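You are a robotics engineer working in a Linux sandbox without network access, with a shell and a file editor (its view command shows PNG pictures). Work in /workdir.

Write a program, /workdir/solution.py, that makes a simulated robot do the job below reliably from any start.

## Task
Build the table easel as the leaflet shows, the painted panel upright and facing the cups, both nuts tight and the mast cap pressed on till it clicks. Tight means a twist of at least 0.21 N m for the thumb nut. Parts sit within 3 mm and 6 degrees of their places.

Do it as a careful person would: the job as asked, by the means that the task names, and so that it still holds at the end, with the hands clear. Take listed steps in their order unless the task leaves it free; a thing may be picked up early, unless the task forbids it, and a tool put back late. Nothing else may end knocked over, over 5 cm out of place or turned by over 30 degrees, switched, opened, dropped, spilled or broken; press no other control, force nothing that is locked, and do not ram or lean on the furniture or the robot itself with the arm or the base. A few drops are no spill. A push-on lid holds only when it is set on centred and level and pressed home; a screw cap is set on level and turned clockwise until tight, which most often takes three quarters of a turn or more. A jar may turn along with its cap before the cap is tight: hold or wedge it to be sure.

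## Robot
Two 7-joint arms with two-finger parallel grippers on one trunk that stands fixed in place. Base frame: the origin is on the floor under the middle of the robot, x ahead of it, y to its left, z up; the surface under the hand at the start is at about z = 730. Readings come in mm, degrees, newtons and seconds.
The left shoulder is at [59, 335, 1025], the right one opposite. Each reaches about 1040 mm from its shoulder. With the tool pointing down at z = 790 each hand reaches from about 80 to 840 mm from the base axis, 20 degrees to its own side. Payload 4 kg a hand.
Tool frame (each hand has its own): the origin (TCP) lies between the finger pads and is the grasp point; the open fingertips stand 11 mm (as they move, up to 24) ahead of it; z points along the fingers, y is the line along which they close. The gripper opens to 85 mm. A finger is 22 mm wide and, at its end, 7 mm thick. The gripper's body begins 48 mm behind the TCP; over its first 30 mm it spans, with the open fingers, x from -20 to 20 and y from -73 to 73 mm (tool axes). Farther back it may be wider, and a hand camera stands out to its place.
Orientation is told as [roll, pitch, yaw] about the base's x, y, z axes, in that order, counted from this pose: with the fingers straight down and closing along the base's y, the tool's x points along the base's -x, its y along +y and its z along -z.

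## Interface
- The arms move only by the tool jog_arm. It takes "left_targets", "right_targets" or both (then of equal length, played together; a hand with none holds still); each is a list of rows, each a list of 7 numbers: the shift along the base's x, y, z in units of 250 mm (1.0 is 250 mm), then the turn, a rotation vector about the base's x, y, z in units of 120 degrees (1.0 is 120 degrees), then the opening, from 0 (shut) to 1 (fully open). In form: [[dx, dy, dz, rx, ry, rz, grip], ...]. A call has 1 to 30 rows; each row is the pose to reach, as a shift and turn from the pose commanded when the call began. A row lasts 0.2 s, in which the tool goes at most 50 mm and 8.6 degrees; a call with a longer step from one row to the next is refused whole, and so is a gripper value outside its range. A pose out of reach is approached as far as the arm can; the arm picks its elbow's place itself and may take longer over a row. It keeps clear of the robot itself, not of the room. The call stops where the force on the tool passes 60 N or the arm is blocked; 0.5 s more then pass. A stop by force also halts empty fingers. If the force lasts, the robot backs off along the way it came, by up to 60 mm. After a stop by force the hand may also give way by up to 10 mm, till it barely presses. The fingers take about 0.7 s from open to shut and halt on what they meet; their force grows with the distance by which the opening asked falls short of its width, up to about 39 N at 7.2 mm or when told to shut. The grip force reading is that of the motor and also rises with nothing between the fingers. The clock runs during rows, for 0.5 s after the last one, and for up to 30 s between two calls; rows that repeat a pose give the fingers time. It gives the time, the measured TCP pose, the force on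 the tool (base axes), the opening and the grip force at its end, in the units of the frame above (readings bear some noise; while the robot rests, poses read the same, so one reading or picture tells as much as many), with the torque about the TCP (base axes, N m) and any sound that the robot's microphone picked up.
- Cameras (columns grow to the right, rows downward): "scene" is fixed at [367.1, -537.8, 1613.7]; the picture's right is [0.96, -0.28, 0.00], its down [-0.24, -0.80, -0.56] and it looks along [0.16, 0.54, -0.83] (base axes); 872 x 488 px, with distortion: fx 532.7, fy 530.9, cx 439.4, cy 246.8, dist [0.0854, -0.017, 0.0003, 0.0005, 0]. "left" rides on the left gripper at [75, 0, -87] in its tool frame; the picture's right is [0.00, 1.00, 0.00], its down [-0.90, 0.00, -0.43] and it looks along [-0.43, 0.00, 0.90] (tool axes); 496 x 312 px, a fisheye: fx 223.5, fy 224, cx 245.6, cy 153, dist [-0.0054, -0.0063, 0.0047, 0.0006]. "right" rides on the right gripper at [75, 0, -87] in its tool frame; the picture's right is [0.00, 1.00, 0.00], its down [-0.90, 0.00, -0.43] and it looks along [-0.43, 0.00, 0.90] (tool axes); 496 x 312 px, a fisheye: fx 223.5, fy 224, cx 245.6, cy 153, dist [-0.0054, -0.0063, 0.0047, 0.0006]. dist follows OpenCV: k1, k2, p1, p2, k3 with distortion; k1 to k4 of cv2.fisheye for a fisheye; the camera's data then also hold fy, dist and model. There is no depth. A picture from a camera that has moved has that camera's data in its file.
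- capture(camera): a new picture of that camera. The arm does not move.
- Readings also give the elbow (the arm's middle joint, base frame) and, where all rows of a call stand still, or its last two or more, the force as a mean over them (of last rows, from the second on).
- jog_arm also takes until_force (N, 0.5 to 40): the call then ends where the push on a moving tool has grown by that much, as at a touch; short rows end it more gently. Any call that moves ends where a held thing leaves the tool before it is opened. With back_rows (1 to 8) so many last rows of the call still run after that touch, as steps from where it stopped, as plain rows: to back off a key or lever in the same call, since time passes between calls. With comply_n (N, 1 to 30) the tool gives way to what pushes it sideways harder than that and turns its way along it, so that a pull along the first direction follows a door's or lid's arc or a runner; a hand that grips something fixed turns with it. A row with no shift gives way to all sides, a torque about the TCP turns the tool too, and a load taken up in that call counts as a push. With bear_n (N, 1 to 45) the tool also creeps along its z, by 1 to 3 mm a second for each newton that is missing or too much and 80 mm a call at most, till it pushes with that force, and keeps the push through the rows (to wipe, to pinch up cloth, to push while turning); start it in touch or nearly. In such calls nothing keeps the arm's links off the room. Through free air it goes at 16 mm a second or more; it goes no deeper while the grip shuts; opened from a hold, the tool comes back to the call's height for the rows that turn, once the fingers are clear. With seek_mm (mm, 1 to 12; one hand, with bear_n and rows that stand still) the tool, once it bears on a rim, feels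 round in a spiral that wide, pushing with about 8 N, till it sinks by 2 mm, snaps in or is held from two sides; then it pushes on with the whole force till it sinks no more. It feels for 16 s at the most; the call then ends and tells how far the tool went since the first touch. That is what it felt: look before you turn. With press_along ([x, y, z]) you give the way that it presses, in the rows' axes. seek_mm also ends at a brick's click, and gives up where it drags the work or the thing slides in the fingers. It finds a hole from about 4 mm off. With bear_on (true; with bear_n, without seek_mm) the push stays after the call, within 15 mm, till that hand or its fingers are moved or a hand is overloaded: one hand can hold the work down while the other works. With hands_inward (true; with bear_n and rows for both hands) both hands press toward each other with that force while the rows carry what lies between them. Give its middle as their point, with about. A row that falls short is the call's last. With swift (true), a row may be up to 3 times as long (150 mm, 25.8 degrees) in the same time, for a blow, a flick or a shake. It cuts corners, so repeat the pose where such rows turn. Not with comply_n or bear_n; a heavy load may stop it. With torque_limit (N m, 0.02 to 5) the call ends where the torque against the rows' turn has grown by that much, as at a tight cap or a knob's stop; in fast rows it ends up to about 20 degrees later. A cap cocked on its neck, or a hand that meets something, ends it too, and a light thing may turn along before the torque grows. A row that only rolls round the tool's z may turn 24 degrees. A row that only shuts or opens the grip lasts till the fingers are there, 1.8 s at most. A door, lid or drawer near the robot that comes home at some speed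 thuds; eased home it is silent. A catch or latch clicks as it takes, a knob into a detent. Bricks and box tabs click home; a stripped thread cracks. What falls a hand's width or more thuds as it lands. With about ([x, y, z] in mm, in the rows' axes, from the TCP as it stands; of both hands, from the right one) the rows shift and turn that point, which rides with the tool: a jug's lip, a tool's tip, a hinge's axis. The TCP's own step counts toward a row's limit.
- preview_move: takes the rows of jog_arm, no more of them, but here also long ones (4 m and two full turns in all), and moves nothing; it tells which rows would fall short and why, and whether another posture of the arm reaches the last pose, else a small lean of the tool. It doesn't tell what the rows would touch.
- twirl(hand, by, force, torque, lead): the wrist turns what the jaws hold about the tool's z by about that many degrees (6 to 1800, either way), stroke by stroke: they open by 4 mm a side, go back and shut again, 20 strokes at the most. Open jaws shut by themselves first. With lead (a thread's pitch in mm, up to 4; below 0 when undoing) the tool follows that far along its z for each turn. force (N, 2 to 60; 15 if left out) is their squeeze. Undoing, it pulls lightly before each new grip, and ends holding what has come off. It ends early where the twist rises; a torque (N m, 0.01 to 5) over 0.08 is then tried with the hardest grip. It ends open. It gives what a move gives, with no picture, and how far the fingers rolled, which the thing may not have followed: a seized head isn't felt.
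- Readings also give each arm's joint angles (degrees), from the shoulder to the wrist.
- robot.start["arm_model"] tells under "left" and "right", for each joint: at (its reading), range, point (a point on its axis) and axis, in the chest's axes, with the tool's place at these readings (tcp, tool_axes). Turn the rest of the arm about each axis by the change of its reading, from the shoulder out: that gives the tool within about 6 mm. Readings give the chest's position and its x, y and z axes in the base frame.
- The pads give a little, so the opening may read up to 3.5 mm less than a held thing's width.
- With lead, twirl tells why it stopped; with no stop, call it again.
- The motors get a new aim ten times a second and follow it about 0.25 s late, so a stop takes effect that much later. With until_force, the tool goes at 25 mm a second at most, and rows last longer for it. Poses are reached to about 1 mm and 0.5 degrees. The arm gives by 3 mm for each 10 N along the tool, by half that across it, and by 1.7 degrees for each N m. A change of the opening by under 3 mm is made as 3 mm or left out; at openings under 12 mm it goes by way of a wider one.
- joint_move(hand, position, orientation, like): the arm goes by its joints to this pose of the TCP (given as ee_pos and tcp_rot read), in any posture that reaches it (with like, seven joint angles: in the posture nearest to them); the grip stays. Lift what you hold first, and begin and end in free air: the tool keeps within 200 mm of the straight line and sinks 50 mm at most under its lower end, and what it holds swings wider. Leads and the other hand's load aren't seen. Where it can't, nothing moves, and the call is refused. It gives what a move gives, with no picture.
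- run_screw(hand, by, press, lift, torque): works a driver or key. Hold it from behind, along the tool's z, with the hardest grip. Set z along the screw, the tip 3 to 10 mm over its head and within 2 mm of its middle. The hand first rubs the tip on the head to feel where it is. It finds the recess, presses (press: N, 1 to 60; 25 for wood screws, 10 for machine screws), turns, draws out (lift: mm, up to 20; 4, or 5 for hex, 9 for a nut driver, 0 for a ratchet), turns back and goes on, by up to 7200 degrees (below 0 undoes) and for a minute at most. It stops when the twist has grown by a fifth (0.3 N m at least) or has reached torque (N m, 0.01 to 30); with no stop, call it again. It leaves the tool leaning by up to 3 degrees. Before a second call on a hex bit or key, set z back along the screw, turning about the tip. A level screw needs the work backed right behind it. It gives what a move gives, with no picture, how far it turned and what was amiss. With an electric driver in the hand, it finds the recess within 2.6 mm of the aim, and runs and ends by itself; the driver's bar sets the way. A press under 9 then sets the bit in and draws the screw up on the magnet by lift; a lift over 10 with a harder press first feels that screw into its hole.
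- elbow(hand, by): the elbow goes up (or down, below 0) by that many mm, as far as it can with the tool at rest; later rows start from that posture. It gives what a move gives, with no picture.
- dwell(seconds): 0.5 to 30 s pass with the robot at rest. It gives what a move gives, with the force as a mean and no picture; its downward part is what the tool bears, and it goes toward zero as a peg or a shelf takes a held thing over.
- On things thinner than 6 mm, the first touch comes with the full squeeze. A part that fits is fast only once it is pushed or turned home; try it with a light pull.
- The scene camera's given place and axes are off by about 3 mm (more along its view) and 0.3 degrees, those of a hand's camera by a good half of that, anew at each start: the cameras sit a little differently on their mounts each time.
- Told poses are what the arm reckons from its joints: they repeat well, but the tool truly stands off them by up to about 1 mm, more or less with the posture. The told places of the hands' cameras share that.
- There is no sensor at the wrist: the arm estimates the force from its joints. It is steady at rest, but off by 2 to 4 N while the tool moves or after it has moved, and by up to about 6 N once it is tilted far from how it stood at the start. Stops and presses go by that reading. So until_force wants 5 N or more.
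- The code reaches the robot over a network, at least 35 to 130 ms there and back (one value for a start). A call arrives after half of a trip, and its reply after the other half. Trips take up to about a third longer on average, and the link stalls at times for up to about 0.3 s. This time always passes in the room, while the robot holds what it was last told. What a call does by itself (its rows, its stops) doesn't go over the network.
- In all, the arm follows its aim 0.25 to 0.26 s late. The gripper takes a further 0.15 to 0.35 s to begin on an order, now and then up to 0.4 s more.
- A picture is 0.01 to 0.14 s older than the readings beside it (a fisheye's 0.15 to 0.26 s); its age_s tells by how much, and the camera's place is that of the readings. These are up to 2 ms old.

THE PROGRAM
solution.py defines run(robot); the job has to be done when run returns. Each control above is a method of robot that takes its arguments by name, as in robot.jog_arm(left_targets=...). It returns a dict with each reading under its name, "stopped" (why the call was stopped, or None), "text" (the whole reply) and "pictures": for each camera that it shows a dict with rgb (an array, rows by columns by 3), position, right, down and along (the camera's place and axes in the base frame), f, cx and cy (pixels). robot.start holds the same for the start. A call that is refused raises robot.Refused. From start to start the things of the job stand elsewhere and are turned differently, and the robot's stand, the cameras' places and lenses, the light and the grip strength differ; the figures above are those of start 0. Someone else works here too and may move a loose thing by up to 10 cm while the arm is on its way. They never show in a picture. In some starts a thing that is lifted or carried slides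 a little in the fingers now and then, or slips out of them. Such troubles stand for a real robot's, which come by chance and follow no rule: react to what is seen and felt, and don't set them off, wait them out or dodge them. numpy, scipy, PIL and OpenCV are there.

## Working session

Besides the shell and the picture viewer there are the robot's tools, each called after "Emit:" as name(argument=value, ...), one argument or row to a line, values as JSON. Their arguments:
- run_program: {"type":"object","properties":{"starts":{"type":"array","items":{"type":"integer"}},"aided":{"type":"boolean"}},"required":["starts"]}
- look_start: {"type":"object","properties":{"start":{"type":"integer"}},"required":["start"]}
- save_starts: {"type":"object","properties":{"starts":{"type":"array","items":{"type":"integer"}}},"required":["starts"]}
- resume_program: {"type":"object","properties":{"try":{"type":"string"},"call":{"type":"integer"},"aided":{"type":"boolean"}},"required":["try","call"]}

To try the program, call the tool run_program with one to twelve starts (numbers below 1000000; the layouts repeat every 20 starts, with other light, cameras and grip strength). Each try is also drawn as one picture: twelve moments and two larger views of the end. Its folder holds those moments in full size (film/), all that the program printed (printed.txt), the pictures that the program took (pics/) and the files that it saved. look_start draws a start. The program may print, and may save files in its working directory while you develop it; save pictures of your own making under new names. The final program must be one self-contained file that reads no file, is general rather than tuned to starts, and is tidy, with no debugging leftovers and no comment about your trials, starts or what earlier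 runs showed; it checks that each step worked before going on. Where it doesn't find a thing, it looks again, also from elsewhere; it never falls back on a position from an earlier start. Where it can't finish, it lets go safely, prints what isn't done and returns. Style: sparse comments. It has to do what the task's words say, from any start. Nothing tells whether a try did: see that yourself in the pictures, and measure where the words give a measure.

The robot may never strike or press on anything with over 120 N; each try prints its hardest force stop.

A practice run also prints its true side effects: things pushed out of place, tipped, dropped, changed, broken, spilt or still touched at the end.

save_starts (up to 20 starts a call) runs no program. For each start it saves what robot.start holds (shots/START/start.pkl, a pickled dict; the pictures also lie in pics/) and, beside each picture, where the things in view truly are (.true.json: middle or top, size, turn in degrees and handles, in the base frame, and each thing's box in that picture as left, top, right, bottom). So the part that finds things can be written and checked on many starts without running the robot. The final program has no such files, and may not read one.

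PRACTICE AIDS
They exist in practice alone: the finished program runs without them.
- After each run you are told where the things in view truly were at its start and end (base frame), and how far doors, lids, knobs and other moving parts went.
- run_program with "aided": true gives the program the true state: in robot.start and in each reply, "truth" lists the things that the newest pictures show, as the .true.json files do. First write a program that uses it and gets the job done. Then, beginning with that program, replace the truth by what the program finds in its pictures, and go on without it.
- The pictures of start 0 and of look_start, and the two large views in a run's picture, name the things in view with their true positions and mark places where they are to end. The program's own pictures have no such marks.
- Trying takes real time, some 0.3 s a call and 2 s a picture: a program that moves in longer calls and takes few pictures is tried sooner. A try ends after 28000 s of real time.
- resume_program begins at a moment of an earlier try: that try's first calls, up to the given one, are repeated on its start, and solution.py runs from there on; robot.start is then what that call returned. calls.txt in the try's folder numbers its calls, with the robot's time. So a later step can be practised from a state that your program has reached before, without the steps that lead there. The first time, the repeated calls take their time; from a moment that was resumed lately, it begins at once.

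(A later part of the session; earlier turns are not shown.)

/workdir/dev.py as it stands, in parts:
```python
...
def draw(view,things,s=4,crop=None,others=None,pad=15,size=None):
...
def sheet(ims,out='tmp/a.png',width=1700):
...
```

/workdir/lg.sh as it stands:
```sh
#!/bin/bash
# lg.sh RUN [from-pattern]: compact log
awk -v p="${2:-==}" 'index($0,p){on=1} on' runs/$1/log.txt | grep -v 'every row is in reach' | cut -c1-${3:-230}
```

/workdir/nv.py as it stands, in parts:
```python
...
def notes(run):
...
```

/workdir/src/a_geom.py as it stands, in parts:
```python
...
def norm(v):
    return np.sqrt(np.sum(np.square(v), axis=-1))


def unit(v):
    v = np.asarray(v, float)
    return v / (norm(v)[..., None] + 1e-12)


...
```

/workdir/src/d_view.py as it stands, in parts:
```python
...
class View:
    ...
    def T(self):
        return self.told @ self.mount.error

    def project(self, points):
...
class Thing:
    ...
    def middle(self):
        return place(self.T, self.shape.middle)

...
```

View /workdir/runs/020_start14/film.png

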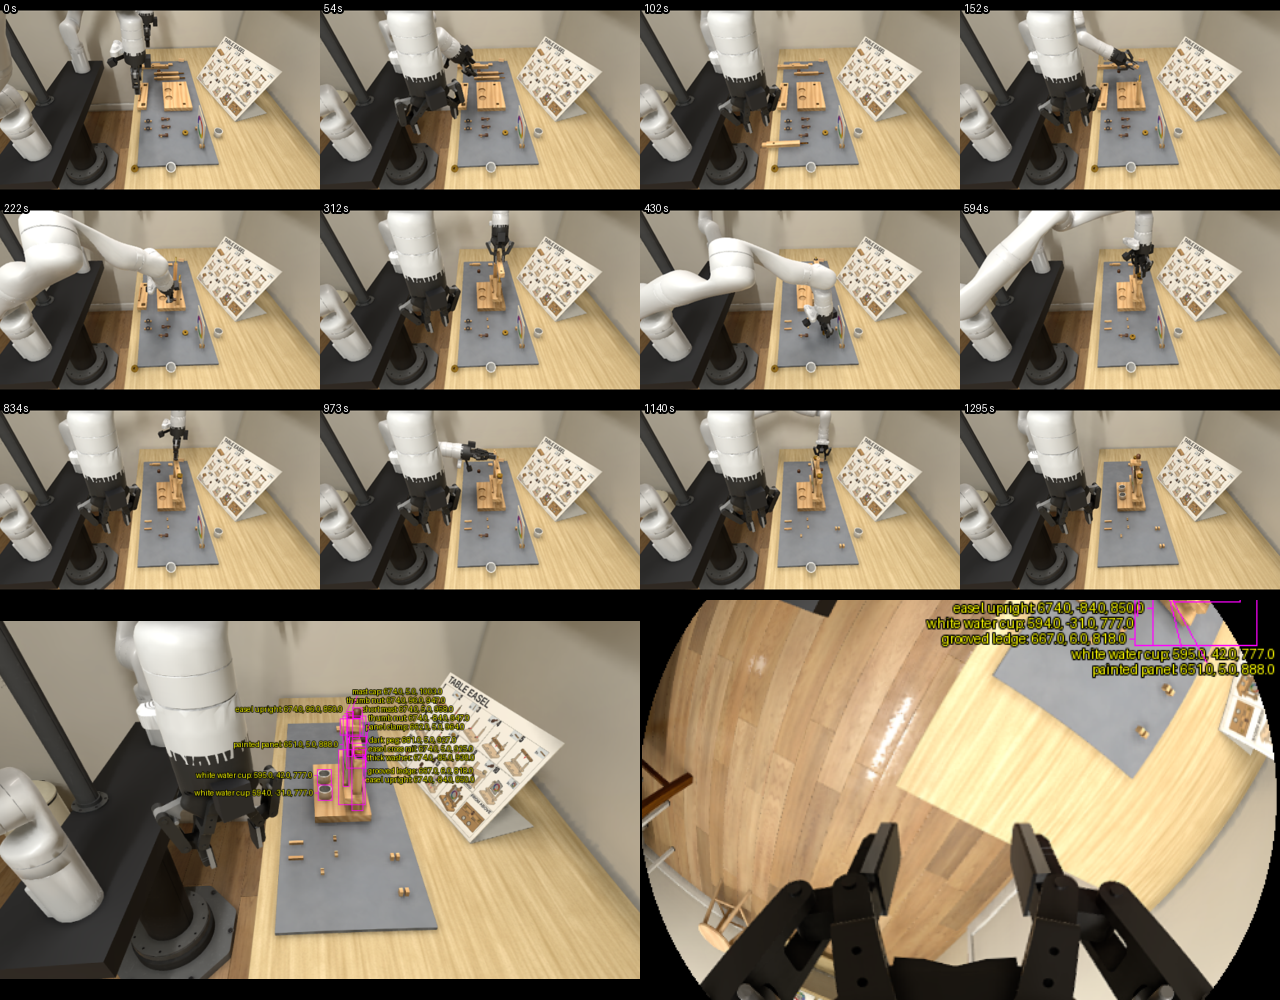

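```bash
cd /workdir && for s in 2 16; do ./lg.sh 020_start$s "('panel'" 260 | head -12; done; for s in 0 8 9 14; do ./lg.sh 020_start$s "('panel'" 220 | awk '/cap/{exit} 1'; done; cat src/c_parts.py
```

```text
== ('panel', 0) t=954.4 cpu=71 mem=206
plan ('panel', 0) left w4 [  0.  36. 138.] c14.7 (z[ 0.1 -0.3 -1. ] x[ 0.   1.  -0.3] s692) (z[ 0.  -0.3 -1. ] x[-0.   1.  -0.3] s585) (18, 18)
   moved panel 46 126 377 3 [-0.7 -1.3  0.1 -0.3 -1.3  1.5]
964 take #[118] panel m0.51 e[ 1.5 -2.1  1. ] t5/5 [-0.7 -1.3  0.1 -0.3 -1.3  1.5]
   grip 3.9 4 [ 0.13 -0.02 -0.12  0.01  0.15 -0.66]
   STOP stopped in row 2 (left hand): the held thing left the tool; the commanded pose is now the measured one []
Traceback (most recent call last):
  File "solution.py", line 2058, in persist
    if action(self.examined(thing)):
       ~~~~~~^^^^^^^^^^^^^^^^^^^^^^
  File "solution.py", line 2089, in attempt
    self.take(thing, way)
== ('panel', 0) t=961.0 cpu=55 mem=176
plan ('panel', 0) right w4 [  0. -36. 138.] c14.6 (z[ 0.   0.5 -0.9] x[ 0.  -0.9 -0.5] s687) (z[ 0.   0.5 -0.9] x[-0.  -0.9 -0.5] s687) (18, 18)
   moved panel 17 242 368 4 [-3.  -0.2 -0.2  0.3 -1.5  0.1]
971 take #[99] panel m0.87 e[-1.3 -0.4  0.3] t5/5 [-3.  -0.2 -0.2  0.3 -1.5  0.1]
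   grip 3.9 4 [ 0.41  0.19 -0.29 -0.18 -0.2  -0.09]
   STOP stopped in row 2 (right hand): the held thing left the tool; the commanded pose is now the measured one []
Traceback (most recent call last):
  File "solution.py", line 2058, in persist
    if action(self.examined(thing)):
       ~~~~~~^^^^^^^^^^^^^^^^^^^^^^
  File "solution.py", line 2089, in attempt
    self.take(thing, way)
== ('panel', 0) t=729.3 cpu=50 mem=176
plan ('panel', 0) right w4 [  0. -36. 138.] c14.7 (z[ 0.1  0.3 -1. ] x[ 0.  -1.  -0.3] s642) (z[ 0.   0.3 -1. ] x[-0.  -1.  -0.3] s683) (18, 18)
   moved panel 134 227 467 4 [-2.3 -0.6 -0.2  0.1 -1.5  0.1]
738 take #[86] panel m0.87 e[-0.5 -0.5  0.4] t5/5 [-2.3 -0.6 -0.2  0.1 -1.5  0.1]
   grip 4.1 4 [ 0.13  0.09  0.17 -0.04 -0.01 -0.01]
   miss [ 0.13  0.29  2.47 -0.04 -0.2  -0.06]
   miss [ 0.08 -0.05 -3.45  0.26  0.29  0.15]
749 sight #[88] panel m0.82 e[-0.2 -0.1  0.5] t0/0 ledge m0.63 e[-0.6 -1.7  0.4] t0/1 hold [ 0.  -0.1 -0.1  0.1  0.1  0. ] site [-0.3 -1.6 -0.1 -0.   0.  -0. ]
750 sight #[89] panel m0.79 e[ 0.3 -0.2  0.8] t1/1 ledge m0.63 e[-0.3 -1.6  0.5] t0/1 hold [ 0.6  0.6  0.1 -0.3  0.2  0. ] site [ 0.3  0.2  0.1 -0.1  0.  -0.1]
   home False left 0.1 off [ 0.   0.2 -0. ] [-0.3  0.8  2.4] [-0.2   0.05 -0.05]
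   moved panel 12 220 456 2 [-3.8 -0.4 -0.1 -0.  -3.6  0.3]
761 done #[90] panel m0.82 e[ 0.  -0.   0.5] t4/3 [-3.3  1.   0.  -0.  -3.6  0.2]
== ('clamp', 0) t=760.8 cpu=53 mem=176
plan ('clamp', 0) left w40 [-12.   0.   6.] c7.6 (z[ 0.3 -0.  -1. ] x[-1.  -0.  -0.3] s484) (z[ 0.3 -0.  -1. ] x[-1.  -0.  -0.3] s633) (54, 54)
771 take #[91] clamp m0.83 e[-1.4  0.3  0.4] t0/0 [-0.6  0.2 -0.1 -0.1  0.  -0. ]
   grip 40.0 40 [ 0.54 -0.04  0.71  0.3   0.04 -0.06]
781 sight #[93] clamp m0.66 e[-1.   0.9 -0.7] t13/12 mast m0.74 e[ 0.6  1.  -0.4] t0/0 hold [-0.4 -0.3 -0.2  0.2 -0.4  0. ] site [-0.4 -0.7 -0.1  0.   0.   0.1]
782 sight #[94] clamp m0.68 e[-0.4  0.6 -0.3] t13/12 mast m0.70 e[ 0.5  0.9 -0.4] t0/0 hold [-0.  -0.1 -0.   0.  -0.1  0.1] site [-0.2 -0.1 -0.   0.1 -0.  -0. ]
   landed True 1.3 1.4 [-0.1  0.6  0.2] [-0.08  0.07  0.02]
   drawn 1.5 [-0.6 -0.1 -0.1] [0.14 0.31 0.07]
795 angled #[95] clamp m0.69 e[-0.7  0.6 -0.1] t0/0 False [6.29 6.29] [-1.2  0.9 -0.3] [-0.17  0.    0.1 ]
   home False left 1.0 off [ 0.6 -1.1 -0. ] [-1.5  0.5  3.1] [-0.04  0.07  0.08]
   miss [-0.11 -1.12  0.68 -0.19 -0.36 -0.14]
800 done #[96] clamp m0.67 e[0.  1.3 0.1] t0/5 [ 0.3 -0.8 -0.   0.   0.2  0.2]
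== ('panel', 0) t=833.1 cpu=57 mem=186
plan ('panel', 0) right w4 [  0. -36. 138.] c14.7 (z[ 0.1 -0.  -1. ] x[-0. -1.  0.] s548) (z[ 0.  0. -1.] x[ 0. -1. -0.] s620) (18, 18)
   moved panel 80 139 270 0 [-1.9  1.2 -0.1  0.  -1.3  0.2]
842 take #[97] panel m0.81 e[-0.1  1.1  0.9] t5/5 [-1.9  1.2 -0.1  0.  -1.3  0.2]
   grip 4.1 4 [-0.05  0.42 -0.12  0.01 -0.07 -0.06]
   slip? 0.78 0.61 [ 0.7 -3.  -2.  -4.2 -0.3 -0.2]
853 sight #[99] panel m0.77 e[0.9 0.7 1.7] t1/0 ledge m0.70 e[1.1 0.5 0.6] t0/1 hold [-0.3 -0.9  0.   0.2 -0.3  0.1] site [ 1.3  0.8  0.1  0.   0.  -0.1]
854 sight #[100] panel m0.76 e[0.8 1.  1. ] t0/0 ledge m0.64 e[1.3 0.8 0.5] t0/1 hold [ 0.   0.8 -0.  -0.4  0.   0.1] site [ 0.2  0.3 -0.  -0.  -0.  -0.2]
   home False left 0.3 off [-0.1  0.1  0. ] [-0.7 -1.2  2.9] [ 0.07 -0.1   0.11]
   moved panel -14 117 267 1 [-4.  -1.5 -0.   0.2 -3.1  0.3]
864 done #[101] panel m0.70 e[ 0.6 -0.6  0.5] t3/3 [-4.2 -1.4 -0.   0.2 -3.1  0.4]
== ('clamp', 0) t=864.4 cpu=59 mem=186
clamp (0.53, 0.5, 508, 445, 741, 25, True)
878 recover #[103, 104] clamp m0.56 e[ 0.3  1.4 -4.2] t26/26
   miss [ 0.85  0.81  0.88  0.   -0.   -0.  ]
clamp (0.7, 0.56, 507, 444, 745, 25, True)
890 recover #[107, 108] clamp m0.58 e[-0.1  0.4 -0.2] t26/26
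894 inspect #[109, 110] clamp m0.82 e[0.  0.5 0. ] t26/26
plan ('clamp', 0) left w52 [-12.   0.   6.] c7.6 (z[ 0.2 -0.4 -0.9] x[-0.4 -0.9  0.3] s460) (z[ 0. -0. -1.] x[-0.  1. -0.] s649) (66, 66)
897 take #[111] clamp m0.82 e[-0.   0.8  0. ] t25/26 [-0.1  0.3  0.   0.2 -0.3 -0.1]
   grip 52.0 52 [-0.06  0.04  0.22  0.07 -0.01  0.14]
911 sight #[113] clamp m0.77 e[ 0.8 -0.4  0.2] t12/13 mast m0.75 e[ 1.1  0.  -0. ] t0/0 hold [-0.2  0.1 -0.2  0.2  0.6 -0.2] site [-0.9 -0.4 -0.   0.1 -0.1 -0.2]
913 sight #[114] clamp m0.77 e[0.1 0.  0.1] t13/13 mast m0.52 e[ 0.8  0.1 -0.1] t0/0 hold [ 0.   0.   0.   0.1 -0.2 -0.2] site [-0.3  0.1 -0.  -0.1 -0.   0.1]
   landed True 1.2 1.2 [1.2 1.4 0.8] [-0.28  0.26 -0.05]
   drawn 1.9 [0.1 1.3 0.6] [-0.04  0.02 -0.09]
925 angled #[115] clamp m0.74 e[0.6 0.4 0.3] t1/1 False [6.05 6.05] [1.3 0.  2.2] [-0.15  0.18  0.11]
   home False left 1.0 off [ 0.4 -0.1  0. ] [1.4 0.6 4.1] [-0.07  0.2  -0.06]
931 done #[116] clamp m0.62 e[0.3 0.3 0.4] t0/5 [ 0.4  0.3 -0.   0.   0.2  0.4]
== ('panel', 0) t=882.5 cpu=54 mem=179
plan ('panel', 0) right w4 [  0. -36. 138.] c14.6 (z[ 0.1  0.5 -0.9] x[ 0.  -0.9 -0.5] s634) (z[-0.   0.5 -0.9] x[ 0.  -0.9 -0.5] s684) (18, 18)
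   moved panel 33 225 456 1 [-1.8 -1.7 -0.1  0.3 -1.4  0.1]
893 take #[98] panel m0.80 e[-0.1 -1.8  1. ] t5/5 [-1.8 -1.7 -0.1  0.3 -1.4  0.1]
   grip 4.1 4 [ 0.1  -0.4   0.29 -0.31 -0.02 -0.08]
904 sight #[100] panel m0.83 e[0.2 1.2 4.4] t0/3 ledge m0.65 e[ 0.1 -0.7  0.5] t0/1 hold [ 0.7  0.2 -0.2 -0.1  0.3 -0.1] site [-0.4 -0.4 -0.   0.1  0.  -0.1]
   slip? 0.63 0.45 [-0.4  6.   0.9  8.5  0.2  0.1]
   moved panel 125 167 336 2 [-0.6  5.7  0.7  8.2  0.3  0.2]
905 sight #[101] panel m0.62 e[-0.2  6.8  5.2] t8/3 ledge m0.71 e[ 0.4 -0.7  0.4] t0/1 hold [-15.6   0.8   7.   -0.3  -8.5  -0. ] site [ 0.3  0.1 -0.   0.1  0.  -0.1]
   miss [ 0.91 -1.    6.86  0.62 -0.58  0.12]
   home False left -1.7 off [-0.8  0.2  0. ] [ 0.4 -3.9  7.3] [0.17 0.18 0.17]
   miss [-0.53  0.85 -6.81 -0.58  0.72  0.03]
   moved panel 16 208 384 1 [-3.   0.6  0.1  0.1 -2.8  0.2]
916 done #[102] panel m0.78 e[ 0.  -2.6  0.6] t3/3 [-3.1  1.   0.1  0.1 -2.8  0.2]
== ('clamp', 0) t=915.6 cpu=56 mem=179
928 inspect #[103, 104] clamp m0.64 e[-0.4  0.1 -0.3] t27/26
plan ('clamp', 0) left w40 [-12.   0.   6.] c7.6 (z[ 0.1 -0.2 -1. ] x[-0.4 -0.9  0.2] s619) (z[ 0.3 -0.  -1. ] x[-1.  -0.  -0.3] s596) (54, 54)
931 take #[105] clamp m0.84 e[-0.3  0.5 -0.3] t28/26 [ 0.1  0.4  0.  -0.5  0.2  0.7]
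   grip 40.1 40 [ 0.32  0.17 -0.15  0.01 -0.01  0.13]
   slip? 0.34 0.57 [ 0.9 -0.3 -1.1 -0.1 -4.7  0.4]
   moved clamp 172 269 459 5 [ 0.9 -0.3 -1.1 -0.1 -4.7  0.4]
942 sight #[107] clamp m0.78 e[-0.1  0.5  0.4] t17/16 mast m0.78 e[ 0.6  1.1 -0.5] t0/0 hold [-0.6 -0.2  0.4  0.1 -4.7  0.2] site [ 0.3  0.  -0.   0.   0.  -0.1]
944 sight #[108] clamp m0.72 e[ 0.7  0.2 -0.5] t13/12 mast m0.59 e[ 0.7  1.  -0.5] t0/0 hold [ 0.  -0.1  0.   0.1 -0.1 -0. ] site [ 0.1 -0.1 -0.   0.   0.   0. ]
   landed True 0.3 0.2 [ 2.3 -0.3  0.7] [-0.09  0.16  0.16]
   drawn 1.5 [ 0.6 -0.3 -1.8] [-0.1   0.    0.06]
956 angled #[109] clamp m0.68 e[ 0.1  0.7 -0.1] t0/1 False [4.97 4.97] [ 1.1 -1.2 -2.5] [0.2  0.   0.11]
   home False left 0.8 off [ 0.7 -0.1 -0. ] [ 1.6 -1.   3.3] [-0.06  0.22  0.25]
961 done #[110] clamp m0.70 e[ 0.   0.7 -0. ] t0/5 [ 0.  -0.  -0.  -0.   0.1 -0.1]
== ('panel', 0) t=1056.0 cpu=72 mem=189
plan ('panel', 0) right w4 [  0. -36. 138.] c14.7 (z[ 0.1  0.3 -1. ] x[ 0.  -1.  -0.3] s692) (z[-0.   0.3 -1. ] x[ 0.  -1.  -0.3] s678) (18, 18)
   moved panel 92 218 453 1 [-0.9 -0.1 -0.1  0.1 -1.5  0.2]
1065 take #[121] panel m0.84 e[-0.1 -0.5  1.4] t5/5 [-0.9 -0.1 -0.1  0.1 -1.5  0.2]
   grip 4.0 4 [ 0.2   0.21  0.52 -0.06  0.27  0.01]
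1076 sight #[123] panel m0.76 e[0.1 5.5 8.4] t0/6 ledge m0.66 e[ 0.3 -1.7  0.4] t0/1 hold [ 0.3 -0.3  0.   0.1  0.1  0.1] site [ 1.1 -0.9 -0.   0.1  0.  -0.3]
1078 sight #[124] panel m0.66 e[0.6 5.2 7.3] t0/5 ledge m0.67 e[ 0.2 -1.5  0.5] t0/1 hold [ 0.1 -0.   0.   0.   0.1 -0. ] site [-0.1  0.2  0.  -0.1  0.  -0.1]
   miss [ 2.35 -2.37  7.33  1.31 -0.62 -0.21]
   caught -4.0 [ 0.7  1.1 -0.7]
   miss [ 0.77  1.    0.92  0.41 -0.23 -0.2 ]
   caught -2.9 [-0.5  1.3 -2.2]
1090 sight #[125] panel m0.68 e[-0.7 -0.7  4.9] t0/1 ledge m0.64 e[ 0.6 -1.6  0.4] t0/1 hold [ 0.7  1.  -0.  -0.4  0.3  0.1] site [ 0.4 -0.1 -0.   0.  -0.  -0.1]
   miss [-0.01 -0.09  1.31  0.11 -0.12  0.14]
   home False left 3.9 off [ 0.7  0.1 -0. ] [ 0.1 -0.8  5.1] [-0.18  0.32  0.2 ]
   home False left 3.9 off [ 0.9  0.1 -0. ] [ 0.2 -0.9  5. ] [-0.16  0.32  0.19]
   moved panel 62 209 446 5 [-3.7 -0.  -0.  -0.  -3.5  0.1]
1100 done #[126] panel m0.82 e[0.3 0.  0.5] t3/3 [-4.   0.4  0.1 -0.  -3.5  0.3]
== ('clamp', 0) t=1099.6 cpu=74 mem=189
   miss [-0.2  -0.01 -1.47 -0.09 -0.07  0.06]
clamp (0.68, 0.73, 762, 446, 742, 25, True)
1122 recover #[129, 130] clamp m0.62 e[ 0.8 -1.8 -0.4] t26/25
1126 inspect #[131, 132] clamp m0.62 e[ 0.2 -2.1  0. ] t25/25
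plan ('clamp', 0) left w40 [-12.   0.   6.] c7.5 (z[ 0.   0.1 -1. ] x[-0.2 -1.  -0.1] s705) (z[ 0.5 -0.  -0.9] x[-0.9 -0.  -0.5] s598) (54, 54)
1134 take #[133] clamp m0.80 e[ 0.3 -1.2  0.1] t26/25 [ 0.1  0.9  0.1 -0.6  0.3 -0. ]
   grip 40.0 40 [ 0.28 -0.24  0.71 -0.06 -0.18 -0.16]
   moved mast 136 169 318 1 [ 1.   0.  -0.  -0.4 -0.8 -0.7]
1145 sight #[135] clamp m0.81 e[-0.1 -1.1  0.6] t13/13 mast m0.74 e[ 2.3 -2.9  0.5] t1/0 hold [-0.5  0.  -0.3  0.3 -0.3 -0.2] site [-0.4 -1.  -0.1 -0.4 -0.8 -0.7]
1147 sight #[136] clamp m0.84 e[ 0.6 -1.2  0.9] t14/14 mast m0.43 e[ 3.  -2.3  0.6] t1/0 hold [-0.   0.  -0.  -0.1 -0.1 -0. ] site [ 0.7  0.7  0.1 -0.1 -0.   0. ]
   landed True 1.3 1.2 [ 1.8 -2.8  0.5] [0.25 0.09 0.01]
   drawn 2.1 [ 1.2 -0.6 -2.1] [-0.07 -0.01 -0.12]
1159 angled #[137] clamp m0.79 e[ 0.2 -1.   0. ] t1/1 False [5.94 5.94] [ 0.8 -1.  -2.1] [0.1  0.01 0.01]
   home False left 1.2 off [-0.3  0.6 -0. ] [ 1.3 -1.7  2.9] [0.32 0.18 0.12]
1164 done #[138] clamp m0.58 e[ 2.8 -1.8  1. ] t1/6 [ 0.3  0.   0.1  0.   0.1 -0. ]


# ---------------------------------------------------------------- the kit

POST = 90.
SIDES = (-1, 1)

WHEEL = circle(48)[:, [2, 0, 1]]

SHAPES = {
    'base': Shape('wood', [box((-110, 40), 120, (-26, 0))],
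                  [box(7.3, (s * POST - 7.3, s * POST + 7.3), (-21, 0)) for s in SIDES]
                  + [rod(20, -8, 0, (-80, s * 36, 0)) for s in SIDES]),
    'upright': Shape('wood', [box(7, 7, (-20, 0)), box(10, 10, (0, 146)), rod(3.5, 146, 184)],
                     [rod(4.1, -10, 10, (0, 0, 32), X)]),
    'peg': Shape('brown', [rod(7.6, -13.4, -.5), rod(3.8, -.5, 26.2)], dome=(26.2, 3.8), step=2., rough=.5),
    'ledge': Shape('wood', [box((-32, 18), 114, (0, 20)), box((-32, -24), 64, (20, 30))],
                   [box((-24, -19), 64, (10, 20))]
                   + [box(10.5, (s * POST - 10.5, s * POST + 10.5), (0, 20)) for s in SIDES]
                   + [box((-32, -10.5), (s * POST - 8.6, s * POST + 8.6), (0, 4)) for s in SIDES]),
    'rail': Shape('wood', [box(13, 110, (0, 22))],
                  [box(4.5, 8, (0, 22)), rod(4.1, -13, -4.5, (0, 0, 13), X), rod(4.1, 4.5, 13, (0, 0, 13), X)]
                  + [rod(4.5, 0, 22, (0, s * POST, 0)) for s in SIDES]),
    'washer': Shape('slate', [rod(11, 0, 4)], [rod(4.5, 0, 4)], step=2., rough=.25),
    'nut': Shape('brass', [rod(7, 0, 4), rod(13.55, 4, 14)], [rod(3.9, 0, 14)], step=2., rough=.3),
    'mast': Shape('wood', [box(4.2, 7.7, (-21, 0)), box(7, 11, (0, 56)), rod(4, 56, 65)],
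                  [rod(4.1, -4.2, 4.2, (0, 0, -9), X)], step=2.),
    'panel': Shape('white', [box(2, 60, (0, 150))], prints=[(n * r + [-2, 0, 75], -X, n) for r in (32, 50) for n in WHEEL]),
    'clamp': Shape('wood', [box((-38, 14), 20, (0, 12)), box((-38, -30), 20, (-11, 0))], [box(7.5, 11.5, (0, 12))], step=2.),
    'cap': Shape('brown', [rod(10.4, 0, 11.3)], [rod(4.2, 0, 8)], dome=(11.3, 10.6), step=2., rough=.4),
    'cup': Shape('white', [rod(19, 0, 34)], [rod(16, 3, 34)], rough=.25),
    'block': Shape('wood', [box(15, 13, (0, 10.5))], step=2.),
    'mat': Shape('grey', [box(165, 430, (-12, 0))], step=2.),
    'leaflet': Shape('white', [box(1, 222, (0, 295))]),
    'bar': Shape('wood', [box(18, 4, (0, 8))]),
    'cradle': Shape('wood', [box(4, 7.5, (0, 11))]),
    'feet': Shape('wood', [box((x - 4, x + 4), (y - 6, y + 6), (0, 24)) for x in (-7, 7) for y in (-50, 50)]),
}


def rolled(first, axis, angles):
    return [rot(axis * a) @ first for a in angles]


LEVEL, LYING = np.eye(3), rot(Y * 90)
# How each kind may lie (apart from its heading): as a rule, and after a fall. Then the headings that look alike.
RESTS = {
    'mat': ([LEVEL], [], 180),
    'base': ([LEVEL], [], 360),
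    'leaflet': ([rot(Y * 30)], [], 360),
    'panel': ([rot(Y * -4)], [LYING], 360),
    'upright': ([LYING], [rot(X * 90) @ LYING], 360),
    'mast': ([LYING], [rot(X * 90) @ LYING], 360),
    'peg': ([LYING], [LEVEL], 360),
    'ledge': (rolled(LEVEL, Y, (0, 15, -15)), rolled(LEVEL, Y, (90, 180, 270)), 360),
    'rail': (rolled(LEVEL, Y, (0, 35, 90, -35)), [], 180),
    'clamp': (rolled(LEVEL, Y, (0, 15)), rolled(LEVEL, X, (90, 180, 270)) + rolled(LEVEL, Y, (90, 270)), 360),
    'block': ([LEVEL], [], 180),
    'washer': ([LEVEL], [], 360),
    'nut': (rolled(LEVEL, Y, (0, 45, 90)), rolled(LEVEL, Y, (160, 180)), 360),
    'cap': (rolled(LEVEL, Y, (0, 35, 100)), rolled(LEVEL, Y, (180,)), 360),
    'cup': (rolled(LEVEL, Y, (0, 25, 80)), rolled(LEVEL, Y, (180,)), 360),
}


def usual_rest(kind):
    return rot(Y * 11.5) if kind == 'clamp' else RESTS[kind][0][0]


ROUND = ('peg', 'washer', 'nut', 'cap', 'cup')
KIT = {'panel': 1, 'ledge': 1, 'upright': 2, 'rail': 1, 'mast': 1, 'clamp': 1, 'peg': 3, 'cap': 1, 'nut': 2, 'washer': 2, 'cup': 2}
```

```bash
cd /workdir && cat src/g_plan.py; grep -n "def offset" -A6 src/a_geom.py; grep -n "def chain" -A8 src/*.py;  grep -n "def between" -A8 src/*.py
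```

```text
# ---------------------------------------------------------------- grips and plans

# For each kind: the closing axes with the widths across them, the spots to grip, and how far the tips go past a spot.
HOLDS = {
    'upright': ([(Y, 20), (X, 20)], [(0, 0, 80), (0, 0, 105), (0, 0, 128)], (0, 4, 8)),
    'mast': ([(Y, 22), (X, 14)], [(0, 0, 32), (0, 0, 42)], (-3, -1, 2, 5)),
    'peg': ([(X, 15.2)], [(0, 0, -9), (0, 0, -12)], (2.5, 4, 6)),
    'ledge': ([(X, 50)], [(-7, y, 10) for y in (0, -11, 11, -23, 23)], (-2, 1, 7)),
    'rail': ([(X, 26), (Z, 22)], [(0, y, 11) for y in (0, -25, 25, -45, 45)], (2, 8)),
    'washer': ([(X, 22)], [(0, 0, 2)], (1.5, 3.5, 5)),
    'nut': ([(X, 26.7)], [(0, 0, 8.5), (0, 0, 11)], (1, 3, 6)),
    'cap': ([(X, 21)], [(0, 0, 7), (0, 0, 10)], (1, 3, 5)),
    'cup': ([(X, 38)], [(0, 0, 18), (0, 0, 25)], (4, 8)),
    'panel': ([(X, 4)], [(0, y, z) for y in (-46, -36, 36, 46) for z in (138, 120)], (8,)),
    'clamp': ([(Y, 40), (X, 52)], [(-12, 0, 6), (-18, 0, 6)], (-1, 2, 5)),
}
PAD = grid((-9.5, 10), (-36, -1), 1.5, 0.).reshape(-1, 3)[:, [0, 2, 1]]


class Grip:
    def __init__(self, kind, axis, width, spot, depth, R):
        shape = SHAPES[kind]
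        self.width, self.spot = width, np.array(spot, float)
        self.T = pose(self.spot + R[:, 2] * (depth - tip(width)), R)
        pads = [place(self.T, PAD + Z * tip(width) + Y * s * (width / 2 - .15)) for s in SIDES]
        touch = shape.holds(pads[0]) & shape.holds(pads[1])
        self.cost = np.inf
        if touch.sum() >= 5:
            contact = pads[0][touch]
            firm = norm(contact - contact.mean(0)).mean()
            self.cost = 40 / firm + norm(cross(contact.mean(0) - shape.middle, axis)) / 8


@functools.lru_cache(None)
def grips(kind):
    axes, spots, depths = HOLDS[kind]
    found = []
    for (axis, width), spot, depth, flip in itertools.product(axes, spots, depths, SIDES[kind in ROUND:]):
        for a in np.arange(0, 360, {'rail': 15, 'clamp': 15, 'panel': 15, 'ledge': 3.75}.get(kind, 7.5)):
            grip = Grip(kind, axis, width, spot, depth, rot(axis * a) @ swing(Y, axis) @ rot(Z * (90 - 90 * flip)))
            balls = hand_balls(width + 3)
            if grip.cost < 40 and (SHAPES[kind].bulk.distance(place(grip.T, balls[:, :3])) > balls[:, 3:]).all():
                found.append(grip)
    return found


def twins(kind):
    """The turns that leave a part as it was."""
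    if kind in ROUND:
        turns = [rot(Z * a) for a in range(0, 360, 15)]
    else:
        turns = [rot(Z * a) for a in ((0, 180) if kind in ('upright', 'mast', 'rail') else (0,))]
    return np.array([pose(R=R) for R in turns])


def strain(arm, tools):
    """How ill the tool poses suit the arm."""
    lean = np.degrees(np.arccos(np.clip(-tools[..., 2, 2], -1, 1)))
    stretch, outward = arm.stretch(tools), unit((tools[..., :3, 3] - arm.shoulder) * [1, 1, 0])
    cost = (lean / 22) ** 2 + 14 * ramp(stretch, 650, REACH) ** 3 + 1.5 * np.sum(tools[..., :3, 0] * outward, -1)
    cost += 8 * ramp(-np.sum(tools[..., :3, 2] * outward, -1), .4, .9) + 3 * ramp(-tools[..., 1, 3] * arm.side, -100, 250)
    return np.where((stretch < REACH) & (stretch > 270) & (lean < 100) & (tools[..., 1, 3] * arm.side > -260), cost, np.inf)


def gape(room, grip, tool):
    """An opening with which the empty hand can come to this pose or leave it, or None."""
    if room.admits(hand_balls(grip.width), [tool], .6):
        for extra in (14, 9):
            width = min(85, max(grip.width + extra, 12))
            if room.admits(hand_balls(width), [backed(tool, d) for d in (0, 7, 15, 25, 40, STANDOFF)], [.6, 1, 1.5, 2, 3, 4]):
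                return width


class Plan:
    """Which hand takes a thing how, and how it turns it on the way. Poses are the part's unless they are named tool."""

    def __init__(self, arm, grip, taken, given, gapes):
        self.arm, self.grip, self.taken, self.given, self.gapes = arm, grip, taken, given, gapes


def lifted(arm, thing, tool):
    return arm.within_reach(shifted(tool, Z * (45 if thing.kind == 'panel' else 30)), REACH)


def withdrawn(arm, tool):
    return arm.within_reach(backed(tool), REACH, 262)


def plan(arms, room, thing, track, tries=40):
    """A way to take a thing and to bring it along a track of poses, or None."""
    options, same = grips(thing.kind), twins(thing.kind)
    tools = same[None] @ np.array([g.T for g in options])[:, None]
    takes, gives, track = thing.T @ tools, track[-1] @ tools, np.array(track)
    start = track[0] @ tools
    ranked = []
    for n, arm in enumerate(arms):
        take = strain(arm, takes) + np.array([g.cost for g in options])[:, None]
        give = np.mean([strain(arm, T @ tools) for T in track], 0) + taste(thing.kind, gives, tools)
        for k in np.flatnonzero(np.isfinite(take.min(1) + give.min(1))):
            cost = take[k][:, None] + give[k] - 1.2 * np.einsum('ia,ja->ij', takes[k, :, :3, 0], gives[k, :, :3, 0])
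            i, j = np.nonzero(np.isfinite(cost))
            ranked.append(np.column_stack([cost[i, j], np.full((len(i), 2), (n, k)), i, j]))
    ranked = np.vstack([np.zeros((0, 5))] + ranked)
    whole = Room([thing], room.groups)
    own = Room([thing])

    @functools.lru_cache(None)
    def can_take(k, i):
        width = gape(room, options[k], takes[k, i])
        if width and own.admits(hand_balls(width), [backed(takes[k, i], d) for d in (10, 25, STANDOFF)]):
            if room.admits(hand_balls(options[k].width), [shifted(takes[k, i], Z * d) for d in (8, 18, 30)], 1):
                return width

    @functools.lru_cache(None)
    def can_give(k, j):
        width = gape(room, options[k], gives[k, j])
        way = chain(track, 12)
        if width and room.admits(hand_balls(options[k].width), np.array([track[0]] + way) @ tools[k, j], 1):
            return width

    @functools.lru_cache(None)
    def reached(n, k, i):
        arm, tool = arms[n], takes[k, i]
        return arm.route(arm.q, arm.aim, backed(tool), hand_balls(can_take(k, i)), whole, [tool, lifted(arm, thing, tool)])[1]

    failures = {}
    for n, k, i, j in ranked[np.argsort(ranked[:, 0]), 1:].astype(int).tolist():
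        if not (can_take(k, i) and can_give(k, j)):
            continue
        ends = [(n, end, *np.round(T[:3, [0, 2]] * 2).ravel()) for end, T in enumerate((takes[k, i], gives[k, j]))]
        if max(failures.get(end, 0) for end in ends) > 2:
            continue
        arm, grip, q = arms[n], options[k], reached(n, k, i)
        if q is not None:
            balls = np.vstack([hand_balls(grip.width), load_balls(thing, inv(tools[k, i]))])
            then = [*track[1:] @ tools[k, j], withdrawn(arm, gives[k, j])]
            if arm.route(q, lifted(arm, thing, takes[k, i]), start[k, j], balls, room, then)[0]:
                return Plan(arm, grip, tools[k, i], tools[k, j], (can_take(k, i), can_give(k, j)))
        end = ends[reached(n, k, i) is not None]
        failures[end] = failures.get(end, 0) + 1
        tries -= 1
        if not tries:
            break


def taste(kind, gives, tools):
    """What speaks against a way of holding a part while it goes in, apart from the arm's strain."""
    cost = np.zeros(tools.shape[:2])
    if kind in ('upright', 'mast'):
        cost += 10 * ramp(tools[..., 2, 0], -.2, .2)
    if kind in ('nut', 'cap'):
        cost += 25 * (1 + tools[..., 2, 2])
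    return cost
src/a_geom.py:106:def chain(poses, *limits):
src/a_geom.py-107-    return [T for pair in zip(poses, poses[1:]) for T in between(*pair, *limits)]
src/a_geom.py:99:def between(A, B, mm=48., degrees=8.2):
src/a_geom.py-100-    """Evenly spaced poses after A up to B."""
src/a_geom.py-101-    d, r = B[:3, 3] - A[:3, 3], rotvec(B[:3, :3] @ A[:3, :3].T)
src/a_geom.py-102-    n = int(max(1, np.ceil(norm(d) / mm), np.ceil(norm(r) / degrees)))
src/a_geom.py-103-    return [pose(A[:3, 3] + d * i / n, rot(r * i / n) @ A[:3, :3]) for i in range(1, n + 1)]
src/a_geom.py-104-
src/a_geom.py-105-
src/a_geom.py-106-def chain(poses, *limits):
src/a_geom.py-107-    return [T for pair in zip(poses, poses[1:]) for T in between(*pair, *limits)]
```

```bash
cd /workdir && ls runs/020_start16 | head -20; tail -22 runs/020_start16/calls.txt | cut -c1-260; cat nv.py
```

```text
calls.txt
film
film.png
log.txt
notes.pkl
pics
printed.txt
solution.py
states.pkl
528 954.3 s jog_arm
529 955.8 s jog_arm
530 958.8 s jog_arm
531 959.8 s jog_arm
532 961.0 s jog_arm
533 961.1 s capture
534 961.8 s preview_move
535 964.7 s jog_arm
536 964.9 s preview_move
537 969.4 s jog_arm
538 971.4 s jog_arm
539 971.5 s capture
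540 972.6 s jog_arm
541 974.6 s jog_arm
542 976.2 s jog_arm
543 976.3 s capture
544 977.5 s jog_arm
545 978.9 s jog_arm
546 981.6 s jog_arm
547 981.7 s preview_move
548 986.3 s jog_arm
549 988.3 s jog_arm
# helpers to replay the notes of a run
from dev import *
class N: pass
def notes(run):
    out=[]; M={}
    with open('/workdir/runs/%s/notes.pkl'%run,'rb') as f:
        while True:
            try: d=pickle.load(f)
            except EOFError: break
            focal,centre,bend,told,err,grey=d['cam']; m=Mount(); m.grey=grey
            pic=dict(rgb=cv2.imdecode(d['png'],1),f=focal[0],fy=focal[1],cx=centre[0],cy=centre[1],dist=bend,position=told[:3,3],right=told[:3,0],down=told[:3,1],along=told[:3,2])
            v=View(pic,d['tool'],d['width'],m); m.error=err; m.grey=v.grey=grey; v.truth=d['truth']; v.number=d['n']; v.tag=d['tag']; v.before=d.get('before')
            v.things=[Thing(k,T) for k,T,_ in d['things']]; v.focus=[t for t,x in zip(v.things,d['things']) if x[2]]
            out.append(v)
    return out
def pick(V,n): return [v for v in V if v.number==n][-1]
def show(run,nums,size=560,pad=25,extra=()):
    V=notes(run); ims=[]
    for n in nums:
        v=pick(V,n); im=draw(v,v.focus+[t for t in v.things if t.kind in extra],crop=v.focus[:1],others=v.things,pad=pad,size=size).copy()
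        cv2.putText(im,'%d %s'%(n,v.tag),(3,15),0,.5,(255,255,255),1); ims.append(im)
    sheet(ims)
if __name__=='__main__':
    show(sys.argv[1],list(map(int,sys.argv[2].split(','))),*map(int,sys.argv[3:]))
```

```bash
cd /workdir && cat dev.py | head -60; ls runs/020_start16/pics | tail -8; python - <<'P'
import cv2,glob,numpy as np
ims=[]
for r in ('020_start16','020_start2'):
    fs=sorted(glob.glob('/workdir/runs/%s/pics/*.png'%r))[-2:]
    ims.append(np.hstack([cv2.resize(cv2.imread(f),None,fx=1.3,fy=1.3) for f in fs]))
cv2.imwrite('/workdir/tmp/a.png',np.vstack(ims))
P
```

```text
import glob,pickle,sys,time,os
os.environ.setdefault('OPENBLAS_NUM_THREADS','1')
exec(''.join(open(f).read() for f in sorted(glob.glob('/workdir/src/*.py'))))
np.set_printoptions(precision=2,suppress=True,linewidth=190)
CAM=pose(EYE,np.array([[0,1,0],[-.9037,0,-.4281],[-.4281,0,.9037]]).T)
def views_of(path):
    P=pickle.load(open(path,'rb')); M={'left':Mount(),'right':Mount()}; out=[]; fs={}
    names=sorted(glob.glob(os.path.dirname(path)+'/pics/*.png'))[-len(P):]
    for c,name in zip(P,names+[None]*99):
        if c['model']!='fisheye': out.append(None); continue
        if 'hands' in c: h=c['cam']; p,R,w=c['hands'][h]; tool=pose(p,R)
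        else:
            h='left' if 'left' in name else 'right'; w=85
            tool=pose(c['position'],np.array([c[k] for k in ('right','down','along')]).T)@inv(CAM)
        v=View(c,tool,w,M[h]); v.truth=c.get('truth'); v.hand=h; v.hands=c.get('hands'); out.append(v)
    return out
def survey(n): return views_of(glob.glob(f'/workdir/runs/01[23]_start{n}/pics.pkl')[0])
def draw(view,things,s=4,crop=None,others=None,pad=15,size=None):
    uv=np.concatenate([view.project(place(t.T,t.shape.hull)) for t in (crop or things)])
    x0,y0=np.maximum(uv.min(0)-pad,0).astype(int); x1,y1=np.minimum(uv.max(0)+pad,[496,312]).astype(int)
    if x1<=x0+3 or y1<=y0+3: return np.zeros((8,8,3),np.uint8)
    if size: s=size/max(x1-x0,y1-y0)
    im=cv2.resize(view.rgb[y0:y1,x0:x1],None,fx=s,fy=s,interpolation=cv2.INTER_CUBIC)
    for t in things:
        p,a,r,_=t.outline(view,things if others is None else others)
        for q,k in zip(view.project(place(t.T,p)),r):
            u,v=((q-[x0,y0]+.5)*s-.5).round().astype(int); im[max(v,0):max(v+2,0),max(u,0):max(u+2,0)]=(0,0,255) if k else (0,160,0)
    return im
def sheet(ims,out='tmp/a.png',width=1700):
    rows=[[]]
    for i in ims:
        if sum(j.shape[1]+4 for j in rows[-1])+i.shape[1]>width and rows[-1]: rows.append([])
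        rows[-1].append(i)
    rs=[]
    for r in rows:
        h=max(i.shape[0] for i in r); rs.append(np.hstack([np.pad(i,((0,h-i.shape[0]),(0,4),(0,0))) for i in r]))
    w=max(r.shape[1] for r in rs)
    cv2.imwrite('/workdir/'+out,np.vstack([np.pad(r,((0,4),(0,w-r.shape[1]),(0,0))) for r in rs])[...,::-1])
def at(kind,c,R=np.eye(3)): return Thing(kind,pose(np.array(c,float)-R@SHAPES[kind].middle,R))
def kit(O):
    O=np.array(O,float); L=rot(Y*90)
    return [Thing('base',pose(O+[610,55,768])),at('upright',O+[552,240,752],L),at('upright',O+[552,296,752],L),at('mast',O+[462,427,749],L),
      at('peg',O+[503,-125,750],L),at('peg',O+[503,-177,750],L),at('peg',O+[487,-229,750],L.T),at('washer',O+[415,-135,752]),at('washer',O+[415,-185,752])]
def origin(v): return np.array(min([t for t in v.truth if 'upright' in t['name']],key=lambda t:t['centre'][1])['centre'])-[552,240,752]
def table(thing,views,others,least=6):
    """mean residual (mm) per straight edge or circle"""
    acc={}
    for v in views:
        p,a,r,_=thing.outline(v,others)
        if not len(p): continue
        f,s,k=v.edges(place(thing.T,p),a@thing.T[:3,:3].T,2.5)
        E=thing.shape.edges
        for q,n,ff,ss,kk in zip(p,a,f,s,k):
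            if ss<6 or kk<1.0: continue
            d=norm(E[:,0]-q); i=d.argmin()
            if d[i]>1e-6: key='sil z%d'%(round(q[2]/12)*12); acc.setdefault(key,[]).append(ff/kk); continue
            e=E[i]; m=e[1] if abs(e[1]@n)>abs(e[2]@n) else e[2]; o=e[2] if m is e[1] else e[1]
            if abs(m@n)<.85: continue
            if np.abs(m).max()>.9999: j=np.abs(m).argmax(); key='%s=%g(%s)'%('xyz'[j],round(q[j],1),'+' if m[j]>0 else '-'); acc.setdefault(key,[]).append(ff/kk/n[j])
            else: key='round %s'%np.round(q@np.abs(e[2]),1)+('o' if not thing.shape.cuts.__len__() or np.abs(thing.shape.cuts.distance(q[None])).min()>.01 else 'i'); acc.setdefault(key,[]).append(ff/kk/(m@n))
578_left.json
578_left.png
585_left.json
585_left.png
592_right.json
592_right.png
596_right.json
596_right.png
```

View /workdir/tmp/a.png

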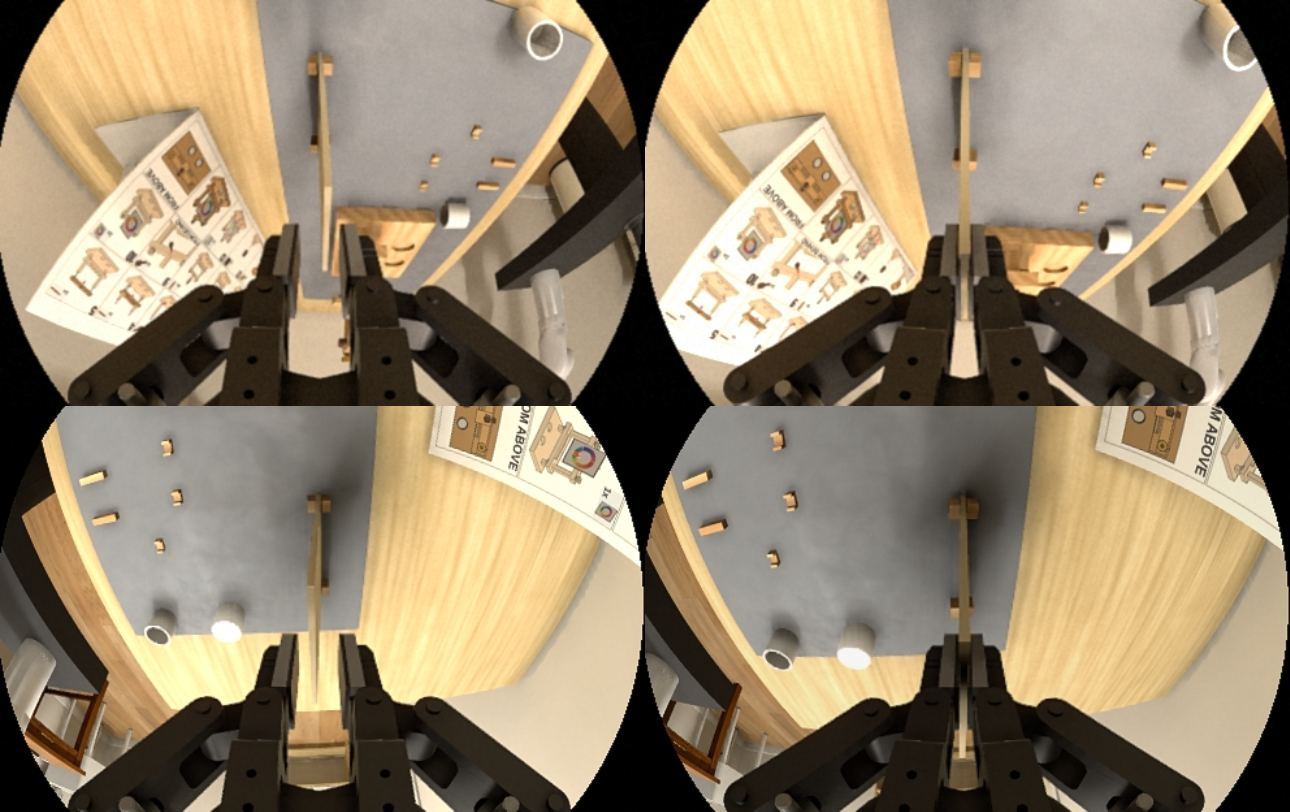

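```bash
cd /workdir && cat > t32.py <<'P'
from nv import *
for r in sys.argv[1:]:
    V=notes(r); last={}
    for v in V:
        for q in v.truth or []:
            if q['centre'][2]>775: last[q['name'],round(q['centre'][1]/30) if any(k in q['name'] for k in('upright','nut','washer','cup','peg')) else 0]=(v.number,q)
    print(r)
    for k,(n,q) in last.items():
        if any(s in k[0] for s in ('panel','mast','ledge','rail')): print('  ',n,{a:b for a,b in q.items() if a not in('box','size')})
P
python t32.py 020_start0 020_start8 020_start14; grep -h "review" runs/020_start{0,8}/log.txt | tail -3 | cut -c1-900
```

```text
020_start0
   135 {'name': 'painted panel', 'centre': [636.0, 55.0, 888.0], 'yaw': -90.0, 'tilt': 2, 'foot_top_z': [813.0, 963.0]}
   135 {'name': 'grooved ledge', 'centre': [653.0, 55.0, 818.0], 'yaw': -90.0, 'tilt': 1, 'foot_top_z': [803.0, 833.0]}
   135 {'name': 'easel cross rail', 'centre': [659.0, 54.0, 925.0], 'yaw': -90.0, 'tilt': 0, 'foot_top_z': [914.0, 936.0]}
   135 {'name': 'short mast', 'centre': [659.0, 54.0, 958.0], 'yaw': -90.0, 'tilt': 1, 'foot_top_z': [915.0, 1001.0]}
   135 {'name': 'panel clamp', 'centre': [647.0, 54.0, 964.0], 'yaw': -90.0, 'tilt': 5, 'foot_top_z': [951.0, 978.0]}
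020_start8
   135 {'name': 'painted panel', 'centre': [538.0, 5.0, 888.0], 'yaw': -90.0, 'tilt': 1, 'foot_top_z': [813.0, 963.0]}
   135 {'name': 'grooved ledge', 'centre': [553.0, 5.0, 818.0], 'yaw': -90.0, 'tilt': 1, 'foot_top_z': [802.0, 834.0]}
   135 {'name': 'easel cross rail', 'centre': [560.0, 5.0, 925.0], 'yaw': -90.0, 'tilt': 0, 'foot_top_z': [914.0, 936.0]}
   135 {'name': 'short mast', 'centre': [560.0, 5.0, 958.0], 'yaw': -89.0, 'tilt': 1, 'foot_top_z': [915.0, 1001.0]}
   135 {'name': 'panel clamp', 'centre': [548.0, 4.0, 964.0], 'yaw': -89.0, 'tilt': 5, 'foot_top_z': [951.0, 978.0]}
020_start14
   159 {'name': 'painted panel', 'centre': [651.0, 5.0, 888.0], 'yaw': -90.0, 'tilt': 2, 'foot_top_z': [813.0, 963.0]}
   159 {'name': 'grooved ledge', 'centre': [667.0, 6.0, 818.0], 'yaw': -90.0, 'tilt': 1, 'foot_top_z': [803.0, 833.0]}
   159 {'name': 'easel cross rail', 'centre': [674.0, 5.0, 925.0], 'yaw': 90.0, 'tilt': 0, 'foot_top_z': [914.0, 936.0]}
   159 {'name': 'short mast', 'centre': [674.0, 5.0, 958.0], 'yaw': -90.0, 'tilt': 0, 'foot_top_z': [915.0, 1001.0]}
   159 {'name': 'panel clamp', 'centre': [662.0, 5.0, 964.0], 'yaw': -90.0, 'tilt': 4, 'foot_top_z': [951.0, 978.0]}
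1054 review #[123, 124] base m0.75 upright m0.63 e[ 0.5  0.2 -0. ] t0/0 upright m0.68 e[1.2 0.7 0.1] t0/0 peg m0.00 e[1.6 0.1 1. ] t90/91 peg m0.00 e[1.8 0.  1.2] t90/91 ledge m0.62 e[-0.2  0.2  0.4] t0/1 rail m0.72 e[ 0.5  0.9 -0.2] t0/0 washer m0.00 e[ 1.1 -0.1  0.1] t0/0 washer m0.00 e[-0.   0.6 -0. ] t0/0 nut m0.70 e[ 0.2  0.5 -0.1] t0/0 nut m0.60 e[-0.1  0.9  0.1] t0/0 mast m0.39 e[ 2.3  0.4 -0.3] t0/1 peg m0.18 e[-0.5 -0.1 -0.1] t90/92 panel m0.78 e[0.6 0.  0.4] t2/2 clamp m0.64 e[0.8 0.1 0.2] t3/5 cap m0.60 cup m0.64 e[ 0.3 -0.5 -0. ] t0/0
1115 review #[134, 135] base m0.64 upright m0.19 e[ 0.  -0.9 -0.1] t0/0 upright m0.49 e[ 0.9 -0.4  0.1] t0/0 peg m0.00 e[ 1.1 -0.7  1. ] t90/91 peg m0.00 e[ 1.3 -0.8  1.1] t90/91 ledge m0.45 e[-0.4 -0.9  0.4] t0/1 rail m0.54 e[ 0.1 -0.5 -0.2] t0/0 washer m0.00 e[ 0.3 -1.4  0.1] t0/0 washer m0.00 e[-0.4 -0.2 -0. ] t0/0 nut m0.59 e[-0.6 -0.8 -0.1] t0/0 nut m0.64 e[-1.1  0.3 -0. ] t0/0 mast m0.52 e[ 1.5 -1.2 -0.2] t0/1 peg m0.34 e[-1.4 -0.6 -0.2] t90/92 panel m0.62 e[ 0.4 -1.   0.6] t3/2 clamp m0.58 e[ 0.3 -0.7  0.1] t4/5 cap m0.56 cup m0.41 e[ 0.6 -0.5 -0.1] t0/0 cup m0.68 e[ 0.  -1.2 -0. ] t0/0
1030 review #[134, 135] base m0.76 upright m0.71 e[ 1.  -0.1  0.2] t0/0 upright m0.68 e[ 1.6 -0.1  0.1] t0/0 peg m0.00 e[ 1.2 -0.1  1.2] t90/91 peg m0.00 e[ 2.3 -0.2  1.2] t90/91 ledge m0.72 e[0.2 0.5 0.5] t0/1 rail m0.52 e[0.7 0.3 0.3] t0/0 washer m0.00 e[-0.4 -0.3  0.1] t0/0 washer m0.00 e[0.5 0.1 0.2] t0/0 nut m0.42 e[ 1.1 -0.6  0.2] t0/0 nut m0.49 e[ 1.5 -0.3  0.2] t0/0 mast m0.01 e[2.6 0.3 0.3] t0/1 peg m0.00 e[-0.9  0.1  0.4] t90/92 panel m0.72 e[ 0.8 -0.5  1. ] t1/1 clamp m0.41 e[ 4.1 -2.1  1.1] t3/5 cap m0.00 cup m0.45 e[ 0.8 -0.2  0.1] t0/0 cup m0.63 e[ 1.2 -0.2  0. ] t0/0
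```

```bash
cd /workdir && cat > t33.py <<'P'
from nv import *
ims=[]
for r in sys.argv[1:]:
    V=notes(r); seen=set()
    for v in V:
        c=[t for t in v.things if t.kind=='clamp']
        if not c or v.number in seen: continue
        c=c[0]; d=c.middle-v.T[:3,3]; loc=c.T[:3,:3].T@unit(d)
        uv=v.project(c.middle[None])[0]
        if abs(loc[1])>.55 and abs(loc[2])<.72 and norm(d)<300 and 30<uv[0]<460 and 30<uv[1]<250 and unit(d)@v.T[:3,2]>.5:
            seen.add(v.number)
            im=draw(v,[],crop=[c],pad=8,size=400).copy(); cv2.putText(im,'%s %d %s %.0f'%(r[-7:],v.number,v.tag,norm(d)),(3,15),0,.5,(255,255,255),1); ims.append((abs(loc[2])+norm(d)/500,im))
ims.sort(key=lambda x:x[0]); print(len(ims))
sheet([i for _,i in ims[:12]])
P
python t33.py 020_start{0,1,3,8,9,14}
```

```text
22
```

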